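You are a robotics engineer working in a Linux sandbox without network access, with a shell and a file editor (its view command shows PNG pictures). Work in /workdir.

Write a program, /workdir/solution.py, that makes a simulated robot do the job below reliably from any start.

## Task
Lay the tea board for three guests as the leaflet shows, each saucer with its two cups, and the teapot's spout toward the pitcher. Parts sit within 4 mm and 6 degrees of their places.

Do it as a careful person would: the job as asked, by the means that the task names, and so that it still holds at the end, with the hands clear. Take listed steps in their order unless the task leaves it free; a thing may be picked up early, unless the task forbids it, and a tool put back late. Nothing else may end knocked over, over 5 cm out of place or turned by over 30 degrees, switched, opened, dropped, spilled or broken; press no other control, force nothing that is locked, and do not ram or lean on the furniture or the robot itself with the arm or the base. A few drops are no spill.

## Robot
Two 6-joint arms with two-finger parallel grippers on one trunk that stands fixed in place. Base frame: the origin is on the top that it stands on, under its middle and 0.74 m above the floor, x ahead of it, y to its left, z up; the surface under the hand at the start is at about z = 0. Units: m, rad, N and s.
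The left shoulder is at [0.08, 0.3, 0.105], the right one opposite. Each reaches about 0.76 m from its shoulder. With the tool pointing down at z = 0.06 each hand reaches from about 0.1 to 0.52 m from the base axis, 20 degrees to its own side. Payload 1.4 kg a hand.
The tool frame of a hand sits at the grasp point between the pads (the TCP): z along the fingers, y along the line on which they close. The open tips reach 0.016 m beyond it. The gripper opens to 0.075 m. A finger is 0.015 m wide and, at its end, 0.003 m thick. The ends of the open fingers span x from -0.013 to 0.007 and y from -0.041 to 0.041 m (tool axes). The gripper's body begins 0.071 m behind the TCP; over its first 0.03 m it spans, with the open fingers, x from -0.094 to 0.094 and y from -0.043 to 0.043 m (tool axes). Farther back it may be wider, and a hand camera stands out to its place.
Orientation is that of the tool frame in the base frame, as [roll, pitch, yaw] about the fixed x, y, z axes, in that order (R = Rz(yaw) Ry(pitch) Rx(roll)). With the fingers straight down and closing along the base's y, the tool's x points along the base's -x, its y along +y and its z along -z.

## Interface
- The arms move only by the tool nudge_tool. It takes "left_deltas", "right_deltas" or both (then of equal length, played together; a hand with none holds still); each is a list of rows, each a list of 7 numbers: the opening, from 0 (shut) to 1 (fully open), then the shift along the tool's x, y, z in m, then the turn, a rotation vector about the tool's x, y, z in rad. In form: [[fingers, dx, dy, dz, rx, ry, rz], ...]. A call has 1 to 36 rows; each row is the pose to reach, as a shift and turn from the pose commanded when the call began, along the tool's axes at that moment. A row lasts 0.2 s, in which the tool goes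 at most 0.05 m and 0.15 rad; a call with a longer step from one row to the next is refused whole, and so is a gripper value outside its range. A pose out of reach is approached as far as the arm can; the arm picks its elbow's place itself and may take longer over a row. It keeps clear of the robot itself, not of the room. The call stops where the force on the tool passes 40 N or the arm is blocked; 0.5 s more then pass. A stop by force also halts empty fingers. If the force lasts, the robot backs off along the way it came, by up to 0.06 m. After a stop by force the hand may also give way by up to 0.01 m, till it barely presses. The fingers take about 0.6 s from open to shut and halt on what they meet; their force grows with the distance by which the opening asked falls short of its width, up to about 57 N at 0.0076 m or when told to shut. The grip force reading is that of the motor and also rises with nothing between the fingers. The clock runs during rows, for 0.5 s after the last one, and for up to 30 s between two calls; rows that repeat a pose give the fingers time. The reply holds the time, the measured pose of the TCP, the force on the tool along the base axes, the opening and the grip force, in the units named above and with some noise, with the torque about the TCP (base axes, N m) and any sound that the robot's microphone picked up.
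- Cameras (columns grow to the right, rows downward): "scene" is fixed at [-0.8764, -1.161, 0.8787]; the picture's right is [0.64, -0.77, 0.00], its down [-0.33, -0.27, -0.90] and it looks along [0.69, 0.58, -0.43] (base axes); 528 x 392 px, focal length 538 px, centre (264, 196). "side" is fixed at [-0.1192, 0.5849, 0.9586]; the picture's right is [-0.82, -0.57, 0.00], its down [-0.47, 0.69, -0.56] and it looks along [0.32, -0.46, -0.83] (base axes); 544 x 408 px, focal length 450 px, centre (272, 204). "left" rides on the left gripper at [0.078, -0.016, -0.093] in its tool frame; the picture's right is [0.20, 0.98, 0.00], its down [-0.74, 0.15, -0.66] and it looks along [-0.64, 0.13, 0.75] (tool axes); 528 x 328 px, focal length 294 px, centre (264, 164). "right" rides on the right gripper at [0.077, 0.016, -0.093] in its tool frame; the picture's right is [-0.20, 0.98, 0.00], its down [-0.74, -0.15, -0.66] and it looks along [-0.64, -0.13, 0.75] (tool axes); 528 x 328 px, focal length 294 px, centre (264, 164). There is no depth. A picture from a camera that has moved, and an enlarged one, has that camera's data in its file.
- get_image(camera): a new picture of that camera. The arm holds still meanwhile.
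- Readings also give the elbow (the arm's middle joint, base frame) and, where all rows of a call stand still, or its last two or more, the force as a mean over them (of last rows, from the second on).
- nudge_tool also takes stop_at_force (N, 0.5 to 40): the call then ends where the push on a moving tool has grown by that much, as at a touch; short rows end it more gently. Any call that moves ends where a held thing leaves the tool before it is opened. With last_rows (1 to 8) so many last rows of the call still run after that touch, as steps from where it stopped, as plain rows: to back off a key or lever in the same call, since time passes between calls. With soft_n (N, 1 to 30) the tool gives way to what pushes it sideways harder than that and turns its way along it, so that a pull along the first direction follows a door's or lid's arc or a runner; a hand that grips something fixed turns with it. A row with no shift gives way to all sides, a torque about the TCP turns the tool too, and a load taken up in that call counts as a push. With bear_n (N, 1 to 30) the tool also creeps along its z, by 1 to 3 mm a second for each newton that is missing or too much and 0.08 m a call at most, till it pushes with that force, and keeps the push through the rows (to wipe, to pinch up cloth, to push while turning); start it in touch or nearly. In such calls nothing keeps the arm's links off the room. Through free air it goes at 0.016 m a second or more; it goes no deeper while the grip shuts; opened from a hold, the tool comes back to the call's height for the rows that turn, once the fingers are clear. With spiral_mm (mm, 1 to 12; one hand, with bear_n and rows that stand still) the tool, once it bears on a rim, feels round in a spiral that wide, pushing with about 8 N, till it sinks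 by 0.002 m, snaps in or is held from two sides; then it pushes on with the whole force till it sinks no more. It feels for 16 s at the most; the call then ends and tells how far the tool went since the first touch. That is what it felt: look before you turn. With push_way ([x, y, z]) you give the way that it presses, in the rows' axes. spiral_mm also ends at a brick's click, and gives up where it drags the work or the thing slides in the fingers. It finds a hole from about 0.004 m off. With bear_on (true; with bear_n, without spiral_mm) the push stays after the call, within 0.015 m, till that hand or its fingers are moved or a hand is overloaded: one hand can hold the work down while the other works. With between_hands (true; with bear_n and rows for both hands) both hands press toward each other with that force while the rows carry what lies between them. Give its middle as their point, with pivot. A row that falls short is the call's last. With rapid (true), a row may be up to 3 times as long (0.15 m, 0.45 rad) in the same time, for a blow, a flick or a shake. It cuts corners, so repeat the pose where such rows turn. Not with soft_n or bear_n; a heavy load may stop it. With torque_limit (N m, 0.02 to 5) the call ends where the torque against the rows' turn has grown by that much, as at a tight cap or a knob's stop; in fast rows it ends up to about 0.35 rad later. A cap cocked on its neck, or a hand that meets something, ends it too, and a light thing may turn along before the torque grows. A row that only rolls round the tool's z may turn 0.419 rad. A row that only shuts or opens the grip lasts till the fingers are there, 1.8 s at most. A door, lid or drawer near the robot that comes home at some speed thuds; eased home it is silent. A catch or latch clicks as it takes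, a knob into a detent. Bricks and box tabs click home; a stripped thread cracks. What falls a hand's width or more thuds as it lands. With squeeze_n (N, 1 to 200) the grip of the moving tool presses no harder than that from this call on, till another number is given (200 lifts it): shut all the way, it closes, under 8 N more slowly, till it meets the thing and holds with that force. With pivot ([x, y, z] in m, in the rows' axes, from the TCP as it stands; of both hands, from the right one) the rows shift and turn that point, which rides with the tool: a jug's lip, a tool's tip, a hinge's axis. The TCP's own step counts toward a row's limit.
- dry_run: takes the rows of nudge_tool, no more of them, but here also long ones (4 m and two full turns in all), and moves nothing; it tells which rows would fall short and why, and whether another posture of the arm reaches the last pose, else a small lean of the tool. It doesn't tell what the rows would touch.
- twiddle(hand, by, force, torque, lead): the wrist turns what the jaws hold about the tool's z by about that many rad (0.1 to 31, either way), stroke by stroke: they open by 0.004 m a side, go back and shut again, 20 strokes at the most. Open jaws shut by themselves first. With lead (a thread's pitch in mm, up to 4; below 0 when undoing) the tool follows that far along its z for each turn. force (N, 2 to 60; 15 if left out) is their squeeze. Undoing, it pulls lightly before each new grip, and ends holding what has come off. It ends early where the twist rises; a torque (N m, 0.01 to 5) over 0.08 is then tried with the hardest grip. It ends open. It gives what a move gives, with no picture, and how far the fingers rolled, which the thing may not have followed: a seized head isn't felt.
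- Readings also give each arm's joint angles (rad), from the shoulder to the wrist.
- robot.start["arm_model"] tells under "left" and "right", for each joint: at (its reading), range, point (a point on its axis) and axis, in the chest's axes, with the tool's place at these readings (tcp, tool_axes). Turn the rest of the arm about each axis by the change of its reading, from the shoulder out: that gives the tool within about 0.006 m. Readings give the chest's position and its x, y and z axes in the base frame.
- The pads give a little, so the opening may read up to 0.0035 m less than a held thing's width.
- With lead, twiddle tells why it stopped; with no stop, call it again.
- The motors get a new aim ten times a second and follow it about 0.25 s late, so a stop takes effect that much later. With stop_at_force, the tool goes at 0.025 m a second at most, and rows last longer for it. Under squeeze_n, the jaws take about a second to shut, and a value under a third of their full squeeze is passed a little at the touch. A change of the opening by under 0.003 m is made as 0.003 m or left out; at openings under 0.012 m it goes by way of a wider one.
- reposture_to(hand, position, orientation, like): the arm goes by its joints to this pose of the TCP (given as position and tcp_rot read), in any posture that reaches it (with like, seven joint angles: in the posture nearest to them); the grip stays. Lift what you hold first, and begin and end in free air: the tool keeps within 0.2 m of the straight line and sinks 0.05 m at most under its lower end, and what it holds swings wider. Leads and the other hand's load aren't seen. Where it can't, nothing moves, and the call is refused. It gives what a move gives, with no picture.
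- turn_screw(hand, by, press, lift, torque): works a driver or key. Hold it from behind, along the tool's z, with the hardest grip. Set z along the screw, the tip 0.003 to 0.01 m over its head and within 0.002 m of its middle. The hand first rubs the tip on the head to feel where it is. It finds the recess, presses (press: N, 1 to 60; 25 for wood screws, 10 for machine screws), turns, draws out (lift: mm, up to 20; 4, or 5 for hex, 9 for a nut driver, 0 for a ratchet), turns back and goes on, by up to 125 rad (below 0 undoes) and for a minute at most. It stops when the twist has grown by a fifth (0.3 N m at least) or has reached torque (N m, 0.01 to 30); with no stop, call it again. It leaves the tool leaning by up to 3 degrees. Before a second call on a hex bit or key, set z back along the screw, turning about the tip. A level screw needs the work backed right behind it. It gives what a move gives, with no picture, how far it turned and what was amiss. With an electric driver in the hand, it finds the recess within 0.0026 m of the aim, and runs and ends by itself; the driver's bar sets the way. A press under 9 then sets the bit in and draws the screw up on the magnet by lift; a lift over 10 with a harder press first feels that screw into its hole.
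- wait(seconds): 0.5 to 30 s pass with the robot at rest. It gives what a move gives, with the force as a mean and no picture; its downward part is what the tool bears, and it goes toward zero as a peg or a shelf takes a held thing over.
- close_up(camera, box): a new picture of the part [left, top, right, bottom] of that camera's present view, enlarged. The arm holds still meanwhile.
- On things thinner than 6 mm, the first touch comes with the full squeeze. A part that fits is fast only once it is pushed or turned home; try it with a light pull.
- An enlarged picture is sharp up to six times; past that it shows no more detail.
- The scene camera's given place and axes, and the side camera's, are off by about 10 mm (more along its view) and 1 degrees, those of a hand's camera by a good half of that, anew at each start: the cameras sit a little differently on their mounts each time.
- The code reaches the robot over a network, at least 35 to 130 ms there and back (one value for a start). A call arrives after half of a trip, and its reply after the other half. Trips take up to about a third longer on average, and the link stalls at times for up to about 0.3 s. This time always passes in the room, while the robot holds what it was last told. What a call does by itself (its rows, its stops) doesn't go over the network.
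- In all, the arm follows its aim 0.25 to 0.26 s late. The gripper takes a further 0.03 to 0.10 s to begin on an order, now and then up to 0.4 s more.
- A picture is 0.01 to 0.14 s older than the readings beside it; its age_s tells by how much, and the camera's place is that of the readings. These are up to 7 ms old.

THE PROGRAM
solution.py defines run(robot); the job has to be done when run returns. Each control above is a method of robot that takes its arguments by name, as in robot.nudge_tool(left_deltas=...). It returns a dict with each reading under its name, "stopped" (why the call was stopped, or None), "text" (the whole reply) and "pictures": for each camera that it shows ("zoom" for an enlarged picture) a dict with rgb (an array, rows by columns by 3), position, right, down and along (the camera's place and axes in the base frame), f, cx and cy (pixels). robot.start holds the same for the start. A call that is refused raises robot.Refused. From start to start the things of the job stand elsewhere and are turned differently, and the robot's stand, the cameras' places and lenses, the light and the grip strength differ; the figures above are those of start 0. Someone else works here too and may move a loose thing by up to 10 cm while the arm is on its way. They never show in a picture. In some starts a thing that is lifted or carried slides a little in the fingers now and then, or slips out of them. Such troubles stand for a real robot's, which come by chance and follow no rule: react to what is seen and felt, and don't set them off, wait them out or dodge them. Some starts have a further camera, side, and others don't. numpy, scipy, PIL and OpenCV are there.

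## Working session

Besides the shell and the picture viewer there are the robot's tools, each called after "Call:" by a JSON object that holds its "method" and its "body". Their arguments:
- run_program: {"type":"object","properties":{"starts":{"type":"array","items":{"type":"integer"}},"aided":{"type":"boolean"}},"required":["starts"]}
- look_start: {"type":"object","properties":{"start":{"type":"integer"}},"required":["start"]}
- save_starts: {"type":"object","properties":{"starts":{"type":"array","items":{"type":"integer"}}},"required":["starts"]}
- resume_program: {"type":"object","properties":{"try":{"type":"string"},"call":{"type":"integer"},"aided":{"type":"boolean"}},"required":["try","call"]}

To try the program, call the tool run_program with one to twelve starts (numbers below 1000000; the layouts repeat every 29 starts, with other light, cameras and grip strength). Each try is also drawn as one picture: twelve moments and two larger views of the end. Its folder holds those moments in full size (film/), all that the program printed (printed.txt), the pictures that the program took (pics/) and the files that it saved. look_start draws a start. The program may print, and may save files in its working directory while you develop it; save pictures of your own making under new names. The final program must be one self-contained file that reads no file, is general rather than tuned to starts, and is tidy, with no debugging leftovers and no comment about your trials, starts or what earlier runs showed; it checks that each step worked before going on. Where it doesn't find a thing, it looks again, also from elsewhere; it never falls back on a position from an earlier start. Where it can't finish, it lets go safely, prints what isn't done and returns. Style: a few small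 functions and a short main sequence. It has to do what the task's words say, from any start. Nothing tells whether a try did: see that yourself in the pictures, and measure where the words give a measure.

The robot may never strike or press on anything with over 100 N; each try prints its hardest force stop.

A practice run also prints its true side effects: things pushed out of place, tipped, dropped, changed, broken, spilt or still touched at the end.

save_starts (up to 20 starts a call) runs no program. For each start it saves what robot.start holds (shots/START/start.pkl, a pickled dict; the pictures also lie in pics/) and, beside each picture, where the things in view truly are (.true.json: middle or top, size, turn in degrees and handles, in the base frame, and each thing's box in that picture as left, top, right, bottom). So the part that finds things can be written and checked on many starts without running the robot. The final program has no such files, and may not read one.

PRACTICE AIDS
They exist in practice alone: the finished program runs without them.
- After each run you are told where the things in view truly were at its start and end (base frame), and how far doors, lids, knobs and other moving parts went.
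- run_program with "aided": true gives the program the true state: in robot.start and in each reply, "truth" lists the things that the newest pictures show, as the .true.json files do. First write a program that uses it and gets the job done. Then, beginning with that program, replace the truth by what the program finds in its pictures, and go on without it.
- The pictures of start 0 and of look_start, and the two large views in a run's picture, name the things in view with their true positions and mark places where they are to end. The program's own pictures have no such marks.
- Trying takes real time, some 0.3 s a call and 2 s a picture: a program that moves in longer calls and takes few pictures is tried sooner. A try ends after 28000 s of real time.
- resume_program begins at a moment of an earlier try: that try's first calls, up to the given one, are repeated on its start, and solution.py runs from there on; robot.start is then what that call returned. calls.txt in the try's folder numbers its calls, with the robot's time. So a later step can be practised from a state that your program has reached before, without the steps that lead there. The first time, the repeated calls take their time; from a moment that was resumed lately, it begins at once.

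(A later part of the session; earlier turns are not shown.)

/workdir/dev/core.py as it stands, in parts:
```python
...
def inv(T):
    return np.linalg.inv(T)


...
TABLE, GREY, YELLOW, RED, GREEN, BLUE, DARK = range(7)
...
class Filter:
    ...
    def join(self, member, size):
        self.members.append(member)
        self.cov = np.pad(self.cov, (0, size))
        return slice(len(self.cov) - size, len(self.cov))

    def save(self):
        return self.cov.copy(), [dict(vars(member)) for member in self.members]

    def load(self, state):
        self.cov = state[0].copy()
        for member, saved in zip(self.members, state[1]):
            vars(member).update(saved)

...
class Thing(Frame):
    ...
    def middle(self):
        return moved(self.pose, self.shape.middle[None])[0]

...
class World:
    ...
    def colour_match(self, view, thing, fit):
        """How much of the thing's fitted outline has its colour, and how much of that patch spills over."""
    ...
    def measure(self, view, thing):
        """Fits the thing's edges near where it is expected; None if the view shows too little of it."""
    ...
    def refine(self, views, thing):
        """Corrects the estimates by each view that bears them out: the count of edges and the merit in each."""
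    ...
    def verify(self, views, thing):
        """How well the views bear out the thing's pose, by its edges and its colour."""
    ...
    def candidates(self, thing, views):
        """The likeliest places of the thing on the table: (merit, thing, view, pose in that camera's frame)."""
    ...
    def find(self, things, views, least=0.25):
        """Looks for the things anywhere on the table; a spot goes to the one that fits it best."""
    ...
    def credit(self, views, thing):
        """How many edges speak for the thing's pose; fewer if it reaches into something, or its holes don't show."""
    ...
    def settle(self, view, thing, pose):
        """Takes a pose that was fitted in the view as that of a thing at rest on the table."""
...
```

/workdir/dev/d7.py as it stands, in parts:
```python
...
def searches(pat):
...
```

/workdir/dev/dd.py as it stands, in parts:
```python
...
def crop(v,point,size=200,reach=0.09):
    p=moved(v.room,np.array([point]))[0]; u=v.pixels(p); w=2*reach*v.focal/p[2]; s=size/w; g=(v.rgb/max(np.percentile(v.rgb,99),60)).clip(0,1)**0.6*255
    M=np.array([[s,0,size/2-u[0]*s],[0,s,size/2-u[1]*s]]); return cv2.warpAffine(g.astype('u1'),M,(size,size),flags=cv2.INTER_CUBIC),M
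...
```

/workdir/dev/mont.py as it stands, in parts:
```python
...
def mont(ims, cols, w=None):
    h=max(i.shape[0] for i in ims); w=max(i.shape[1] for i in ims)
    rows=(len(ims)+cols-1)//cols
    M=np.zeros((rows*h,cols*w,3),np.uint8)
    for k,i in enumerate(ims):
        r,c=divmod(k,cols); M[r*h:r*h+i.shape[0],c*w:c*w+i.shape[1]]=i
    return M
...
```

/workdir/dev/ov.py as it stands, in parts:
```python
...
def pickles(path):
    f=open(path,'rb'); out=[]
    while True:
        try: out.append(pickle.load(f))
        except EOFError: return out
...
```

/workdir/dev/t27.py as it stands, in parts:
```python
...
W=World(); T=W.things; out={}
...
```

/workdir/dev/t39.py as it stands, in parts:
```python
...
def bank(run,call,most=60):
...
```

```bash
cd /workdir/runs; for s in 4000 4001 4003 4005 4006 4007 4008; do echo == $s; grep -e FOUND -e TROUBLE -e SHOVE -e LOST 042_start$s/log.txt | grep -v "injected drop" | cut -c1-120; done
```

```text
== 4000
[199 305s] FOUND scoop [512.8 132.2   6.9] 3 fallen truth ([0.523, 0.129, 0.01], 87)
[225 367s] FOUND scoop [353.8 125.8  32.4] 1 fallen truth ([0.365, 0.123, 0.032], 90)
[264 456s] FOUND scoop [161.3  25.7   6. ] 0 table truth ([0.172, 0.022, 0.006], 90)
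[314 562s] FOUND brush [391.3 -11.2  77.1] 48 fallen truth ([0.402, -0.015, 0.077], 42)
[314 562s] SHOVE brush -2.5 right tip [452.2 -11.2 120.9] way [-142.    0.]
[343 647s] FOUND brush [274.7  -2.   31.3] 3 fallen truth ([0.286, -0.005, 0.032], 90)
[368 719s] FOUND brush [281.8  10.1  32.8] 1 fallen truth ([0.291, 0.006, 0.032], 90)
[391 777s] FOUND brush [241.2  74.   23.7] 21 fallen truth ([0.25, 0.071, 0.023], 110)
== 4001
[198 345s] FOUND scoop [511.2 145.5   5.9] 0 table truth ([0.515, 0.147, 0.006], 90)
[221 416s] FOUND scoop [483.4 218.1   6. ] 0 table truth ([0.488, 0.22, 0.006], 90)
[239 470s] FOUND scoop [488.9 213.3   6. ] 0 table truth ([0.493, 0.216, 0.006], 90)
[257 525s] FOUND scoop [490.1 212.3   6. ] 0 table truth ([0.495, 0.215, 0.006], 90)
[281 587s] FOUND scoop [493.  207.9   6. ] 0 table truth ([0.498, 0.21, 0.006], 90)
[311 649s] FOUND scoop [394.1 306.5  10.1] 2 fallen truth ([0.399, 0.309, 0.01], 87)
[392 804s] FOUND brush [296.9 355.8   6. ] 0 table truth ([0.302, 0.358, 0.006], 90)
[410 853s] FOUND brush [302.7 355.2   6. ] 0 table truth ([0.307, 0.357, 0.006], 90)
[431 904s] FOUND brush [473.2 308.6  20.5] 1 fallen truth ([0.477, 0.311, 0.021], 90)
== 4003
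[80 142s] TROUBLE the grate is not where it was
[210 342s] FOUND scoop [284.6 189.1   6. ] 0 table truth ([0.291, 0.184, 0.006], 90)
[226 384s] FOUND scoop [326.9 187.7   8.2] 2 fallen truth ([0.333, 0.183, 0.01], 87)
[266 462s] FOUND scoop [390.4 265.2   5.5] 3 fallen truth ([0.397, 0.259, 0.006], 90)
[361 629s] FOUND brush [ 519.9 -133.4    5.9] 0 table truth ([0.525, -0.139, 0.006], 90)
[390 714s] FOUND brush [428.4   1.2  31.5] 2 fallen truth ([0.435, -0.005, 0.032], 90)
[390 714s] SHOVE brush none
[410 768s] SHOVE brush none
[428 814s] SHOVE brush -0.5 right tip [516.    1.   37.3] way [-142.    0.]
[461 896s] FOUND brush [420.1  12.5  31.5] 4 fallen truth ([0.426, 0.007, 0.032], 90)
[568 1059s] FOUND brush [397.1 168.6   5.9] 0 table truth ([0.403, 0.162, 0.006], 90)
[585 1098s] FOUND brush [396.2 168.3   6. ] 0 table truth ([0.403, 0.163, 0.006], 90)
[602 1135s] FOUND brush [393.1 166.1   4.9] 1 fallen truth ([0.4, 0.16, 0.006], 90)
[602 1135s] SHOVE brush 0.1 left tip [311.3 136.3   6.1] way [30.1 10.9]
[622 1177s] FOUND brush [399.  168.3   6. ] 0 table truth ([0.406, 0.161, 0.006], 90)
[639 1215s] FOUND brush [391.6 162.8   5.9] 0 table truth ([0.398, 0.157, 0.006], 90)
[656 1257s] FOUND brush [385.8 157.4   6. ] 0 table truth ([0.393, 0.152, 0.006], 90)
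== 4005
[215 370s] FOUND scoop [511.2 441.3  30.5] 22 fallen truth ([0.516, 0.442, 0.032], 112)
[251 446s] FOUND scoop [383.7 156.5  32.6] 1 fallen truth ([0.39, 0.157, 0.032], 90)
[286 516s] FOUND scoop [387.9 389.8  36.8] 3 fallen truth ([0.393, 0.391, 0.036], 87)
[385 683s] FOUND brush [388.7 372.7  76.7] 46 fallen truth ([0.394, 0.374, 0.076], 44)
[389 697s] TROUBLE the brush has to be taken in another way
[415 747s] FOUND brush [196.4 139.2   6. ] 0 table truth ([0.202, 0.139, 0.006], 90)
[432 800s] FOUND brush [382.7 408.6  62.9] 33 fallen truth ([0.387, 0.41, 0.061], 63)
[432 800s] SHOVE brush -4.5 left tip [416.8 408.6  68.3] way [-142.    0.]
[460 862s] FOUND brush [349.1 432.   31.6] 1 fallen truth ([0.354, 0.432, 0.032], 90)
[495 926s] FOUND brush [331.7 230.4  33.1] 5 fallen truth ([0.338, 0.233, 0.032], 85)
== 4006
[229 351s] FOUND scoop [362.6 259.9  56.6] 46 fallen truth ([0.363, 0.262, 0.058], 64)
[233 365s] TROUBLE the scoop has to be taken in another way
[260 421s] FOUND scoop [ 350.5 -246.     8.8] 1 fallen truth ([0.352, -0.243, 0.006], 90)
[306 517s] FOUND scoop [514.7 237.   16.2] 19 fallen truth ([0.514, 0.239, 0.018], 104)
[353 620s] FOUND scoop [540.6 184.2   5.9] 0 table truth ([0.541, 0.186, 0.006], 90)
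[418 731s] FOUND brush [264.5 315.2  27.1] 20 fallen truth ([0.264, 0.317, 0.028], 69)
[437 768s] FOUND brush [347.6 432.4  33.9] 2 fallen truth ([0.304, 0.434, 0.032], 90)
[490 858s] FOUND brush [330.3 200.3  32.4] 15 fallen truth ([0.33, 0.203, 0.031], 88)
== 4007
[196 290s] FOUND scoop [519.6 170.1   8.2] 4 fallen truth ([0.525, 0.177, 0.01], 87)
[237 371s] FOUND scoop [417.9 200.2  31.4] 1 fallen truth ([0.424, 0.206, 0.032], 90)
[308 527s] FOUND scoop [539.7 149.2   6.4] 3 fallen truth ([0.545, 0.154, 0.006], 90)
[308 527s] SHOVE scoop 2.0 left tip [550.8 211.9  10.1] way [ -24.7 -139.8]
[331 604s] FOUND scoop [516.6 115.3   4.9] 3 fallen truth ([0.522, 0.12, 0.006], 90)
[335 621s] TROUBLE the scoop has to be taken in another way
[470 849s] FOUND brush [172.7 101.2   6. ] 0 table truth ([0.179, 0.106, 0.006], 90)
[487 900s] FOUND brush [142.8 142.8   5.9] 0 table truth ([0.15, 0.147, 0.006], 90)
[520 972s] FOUND brush [86.  64.4  6. ] 0 table truth ([0.093, 0.068, 0.006], 90)
== 4008
[46 96s] TROUBLE the pan is not where it was
[48 99s] TROUBLE the pan has to be taken in another way
[169 268s] TROUBLE the scoop has to be taken in another way
[201 334s] FOUND scoop [ 495.9 -233.     9.7] 4 fallen truth ([0.5, -0.229, 0.01], 87)
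[248 431s] FOUND scoop [304.9 -95.4  32.6] 4 fallen truth ([0.309, -0.095, 0.031], 92)
[272 499s] FOUND scoop [279.4 -21.9  32.9] 0 fallen truth ([0.282, -0.02, 0.032], 90)
[348 630s] FOUND brush [534.3 -81.5   6. ] 0 table truth ([0.538, -0.078, 0.006], 90)
[387 722s] FOUND brush [545.9 -54.6   6. ] 0 table truth ([0.549, -0.051, 0.006], 90)
[419 795s] FOUND brush [210.2 -66.1   6. ] 0 table truth ([0.213, -0.065, 0.006], 90)
```

```bash
cd /workdir/dev; export OMP_NUM_THREADS=1 OPENBLAS_NUM_THREADS=1; awk '/^\[359 /{f=1} f' ../runs/042_start4004/log.txt | grep -v STOP | grep -e "see " -e "find.*\[ *2[0-9][0-9]\.[0-9]* *3[0-9][0-9]\." | cut -c1-150 | head -12; awk '/^\[233 /{f=1} /^\[307 /{f=0} f' ../runs/042_start4004/log.txt | grep -v STOP | grep -e SEARCH -e "see " -e "find.*\[ *1[0-9][0-9]\.[0-9]* *-[0-9]*\." | cut -c1-150 | tail -8;  python - <<'EOF'
from t39 import *
ims=[]
for call,c in ((360,[.278,.364,.025]),(257,[.152,-.025,.025])):
    s=[x['call'] for x in pickles('/workdir/runs/042_start4004/searches.pkl')]; call=min(s,key=lambda k:abs(k-call))
    job,t,V,tr=bank('042_start4004',call,6); W=job.world; c=np.array(c); print(call,t.name,[v.call for v in V])
    for v in V[:3]:
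        im,M=crop(v,c,300,.07); ims.append(im); pal=np.array([[200,190,150],[255,0,0],[255,255,0],[0,255,0],[0,0,255],[255,255,255],[0,0,0],[90,90,90]],'u1')
        ims.append(cv2.warpAffine(pal[v.colours],M,(300,300),flags=cv2.INTER_NEAREST))
    for m,_,v,seen in W.candidates(t,V[:3]): print('  cand',round(m,2),(inv(v.room)@seen)[:3,3]*1e3)
    W.find([t],V[:3],0.1)
    if t.known:
        print('  verify',W.verify(V[:3],t),W.credit(V[:3],t))
        for v in V[:3]:
            f=W.measure(v,t); print('    ',f and (f.count,round(f.hits,2),np.round(W.colour_match(v,t,f)*np.array(100))))
print(TABLE,RED,YELLOW,GREEN,BLUE,GREY)
Image.fromarray(mont(ims,6)).save('a.png')
EOF
```

```text
[367 817s] find white aroma cup -0.33 False False [275.3 364.8   1.3]
[374 846s] find white aroma cup -0.07 False False [276.2 364.5   2.2]
[383 873s] find white aroma cup 0.33 False False [278.4 365.2   3.2]
[383 873s] find white aroma cup 0.32 False False [276.5 368.9  -1.5]
      see board:623=88 board:780=85 board:822=87 !wac:125/91/86=35/21/49
[390 896s] find white aroma cup 0.23 False False [276.3 365.    0.9]
[390 896s] find white aroma cup 0.21 False False [275.9 366.9   0.4]
[400 929s] find white aroma cup 0.32 False False [276.  366.2  -0.3]
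[428 1024s] find white aroma cup 0.47 False False [276.  366.2  -0.3]
[434 1045s] find white aroma cup 0.51 False False [274.7 363.7   4.7]
[434 1045s] find white aroma cup 0.50 True True [275.4 366.4   0.9]
[447 1093s] find white aroma cup -0.37 False True [215.5 331.9  -1.6]
      see board:723/760/524=87/92/90 pan:324/135/0=92/87/- gs:223/351/318=80/90/96 ws:61/344/27=66/91/76 btc:115/185/169=84/83/93 gac:182/126/40=76/77
      see board:682/816/523=86/93/90 pan:334/139/0=91/89/- gs:234/328/316=81/91/96 ws:62/341/36=68/92/79 btc:112/177/161=84/87/92 gac:173/112/24=77/75
      see board:792/795/613=87/92/89 pan:243/138/0=90/88/- gs:259/332/301=80/93/96 ws:167/331/34=70/91/81 btc:147/179/165=85/86/91 gac:155/154/164=65/
      see board:169=97 gtc:73=86 wtc:77=84 wac:141=68
      see board:77=99 gtc:68=79 wtc:53=87 wac:192=65
[360 800s] SEARCH white aroma cup
      see board:623=88 board:780=85 board:822=87 !wac:125/91/86=35/21/49
      see S0:0.53*175
360 white aroma cup [362, 365, 367, 369, 372, 374]
  cand -0.33 [275.3 364.8   1.3]
254 green aroma cup [257, 260, 263, 266, 269, 272]
  cand 0.56 [147.7 -21.1   3.8]
  cand 0.53 [148.8 -20.2  -3. ]
  verify (np.float64(0.4726175386811301), 292) 32.322457197012085
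     (93, np.float64(0.68), array([72.,  2.]))
     (97, np.float64(0.65), array([78.,  4.]))
     (92, np.float64(0.77), array([73.,  2.]))
0 3 2 4 5 1
```

View /workdir/dev/a.png

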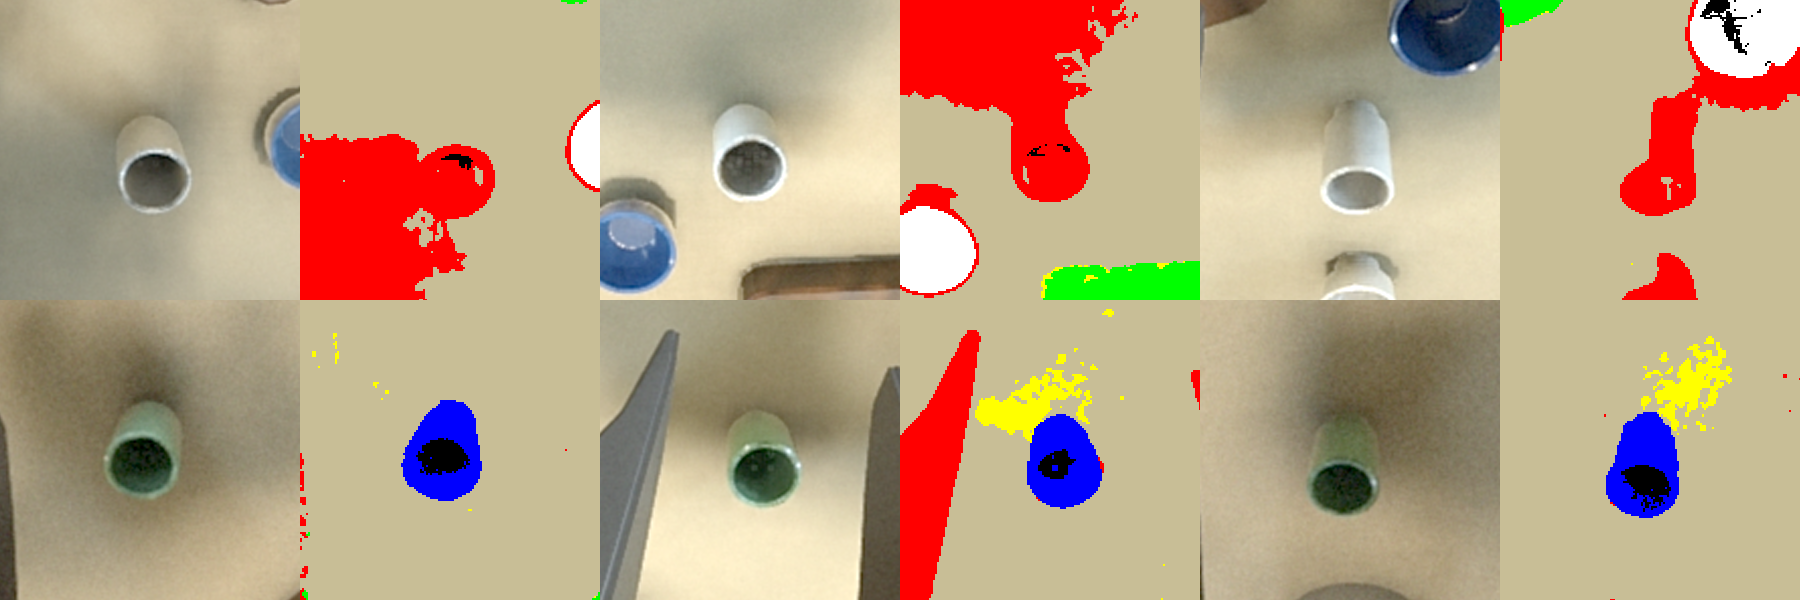

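```bash
cd /workdir/dev; export OMP_NUM_THREADS=1 OPENBLAS_NUM_THREADS=1; cat > t45.py <<'EOF'
from t39 import *
def stats(W,t,V):
    R=[(f.count,f.hits,*W.colour_match(v,t,f)) for v in V if (f:=W.measure(v,t))]
    return np.array(R).reshape(-1,4)
for run,call,most,c in (('042_start4004',360,66,[.278,.364,.025]),('042_start4004',254,15,[.152,-.025,.025])):
    job,t,V,tr=bank(run,call,most); W=job.world; c=np.array(c); print(run,t.name,len(V))
    for k in range(0,len(V)-2,3):
        G=V[k:k+3]; S=W.filter.save()
        for m,_,v,seen in list(W.candidates(t,G)):
            W.filter.load(S); pose=inv(v.room)@seen; W.settle(v,t,pose); W.refine([o for o in G if o is not v],t); R=stats(W,t,G)
            if len(R): print(' ','TRUE ' if np.linalg.norm(t.middle-c)<.015 else 'false',G[0].call,f'{m:.2f}',np.round(t.middle[:2]*1e3),' '.join(f'{a:.0f}/{b:.2f}/{c_:.2f}/{d:.2f}' for a,b,c_,d in R),flush=True)
            t.known=False
        W.filter.load(S)
EOF
timeout 200 python t45.py
```

```text
042_start4004 white aroma cup 66
  TRUE  362 -0.33 [276. 366.] 91/0.75/0.63/0.85 89/0.76/0.92/0.91 90/0.81/0.74/0.50
  TRUE  369 0.50 [276. 366.] 115/0.74/0.75/0.07 32/0.80/0.89/0.10 130/0.79/0.70/0.06
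  TRUE  369 0.50 [276. 366.] 114/0.72/0.75/0.07 34/0.85/0.88/0.10 130/0.79/0.70/0.06
  TRUE  376 0.20 [277. 366.] 79/0.80/0.62/0.65 113/0.73/0.68/0.03
  TRUE  376 0.10 [277. 366.] 80/0.80/0.61/0.65 114/0.72/0.68/0.02
  TRUE  383 0.55 [276. 366.] 81/0.83/0.74/0.02 89/0.72/0.66/0.02
  TRUE  383 0.54 [276. 366.] 80/0.83/0.75/0.02 92/0.75/0.66/0.03
  false 390 0.40 [309. 504.] 95/0.55/0.92/0.03
  TRUE  390 0.38 [276. 366.] 23/0.78/0.39/0.18 47/0.77/0.87/0.12
  TRUE  419 0.41 [276. 366.] 106/0.71/0.65/0.14 134/0.74/0.83/0.07
  TRUE  419 0.44 [276. 367.] 101/0.74/0.63/0.13 129/0.69/0.83/0.07
  false 419 0.06 [311. 477.] 93/0.18/0.56/0.12 110/0.50/0.81/0.36
  TRUE  426 0.30 [275. 365.] 104/0.70/0.61/0.15
  TRUE  432 0.57 [276. 365.] 163/0.73/0.89/0.01 109/0.85/0.39/0.05
  false 432 -0.65 [262. 521.] 105/0.11/0.03/0.20 89/0.02/0.25/0.57 67/0.60/0.51/0.37
  false 432 -0.11 [309. 506.] 87/0.45/0.92/0.04 80/0.27/0.60/0.61 20/0.61/0.21/0.78
  false 442 -0.35 [215. 333.] 79/0.28/0.32/0.79 96/0.50/0.23/0.00 66/0.18/0.05/0.01
  TRUE  449 0.49 [276. 367.] 95/0.74/0.92/0.10 92/0.82/0.62/0.17
  TRUE  449 0.50 [276. 367.] 94/0.76/0.92/0.10 93/0.82/0.62/0.16
  false 449 -0.07 [224. 301.] 100/0.22/0.07/0.03 137/0.59/0.13/0.15
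  TRUE  494 0.24 [276. 366.] 58/0.74/0.32/0.07 45/0.78/0.71/0.90 90/0.86/0.65/0.08
  TRUE  494 0.25 [276. 366.] 60/0.77/0.33/0.07 45/0.76/0.72/0.90 87/0.86/0.65/0.08
  TRUE  506 0.23 [273. 365.] 94/0.65/0.51/0.05
  false 506 0.14 [690. 291.] 54/0.55/0.66/0.15
  false 506 -0.15 [314. 510.] 175/0.10/0.53/0.30 100/0.51/0.91/0.04 81/0.10/0.40/0.06
042_start4004 green aroma cup 15
  TRUE  257 0.56 [148. -22.] 93/0.60/0.71/0.06 97/0.65/0.78/0.04 92/0.77/0.73/0.02
  TRUE  257 0.53 [148. -22.] 93/0.61/0.71/0.05 98/0.64/0.77/0.04 92/0.79/0.73/0.02
  TRUE  266 0.60 [148. -22.] 42/0.76/0.65/0.01 123/0.76/0.85/0.01
  TRUE  266 0.62 [148. -22.] 42/0.76/0.66/0.01 123/0.74/0.85/0.01
```

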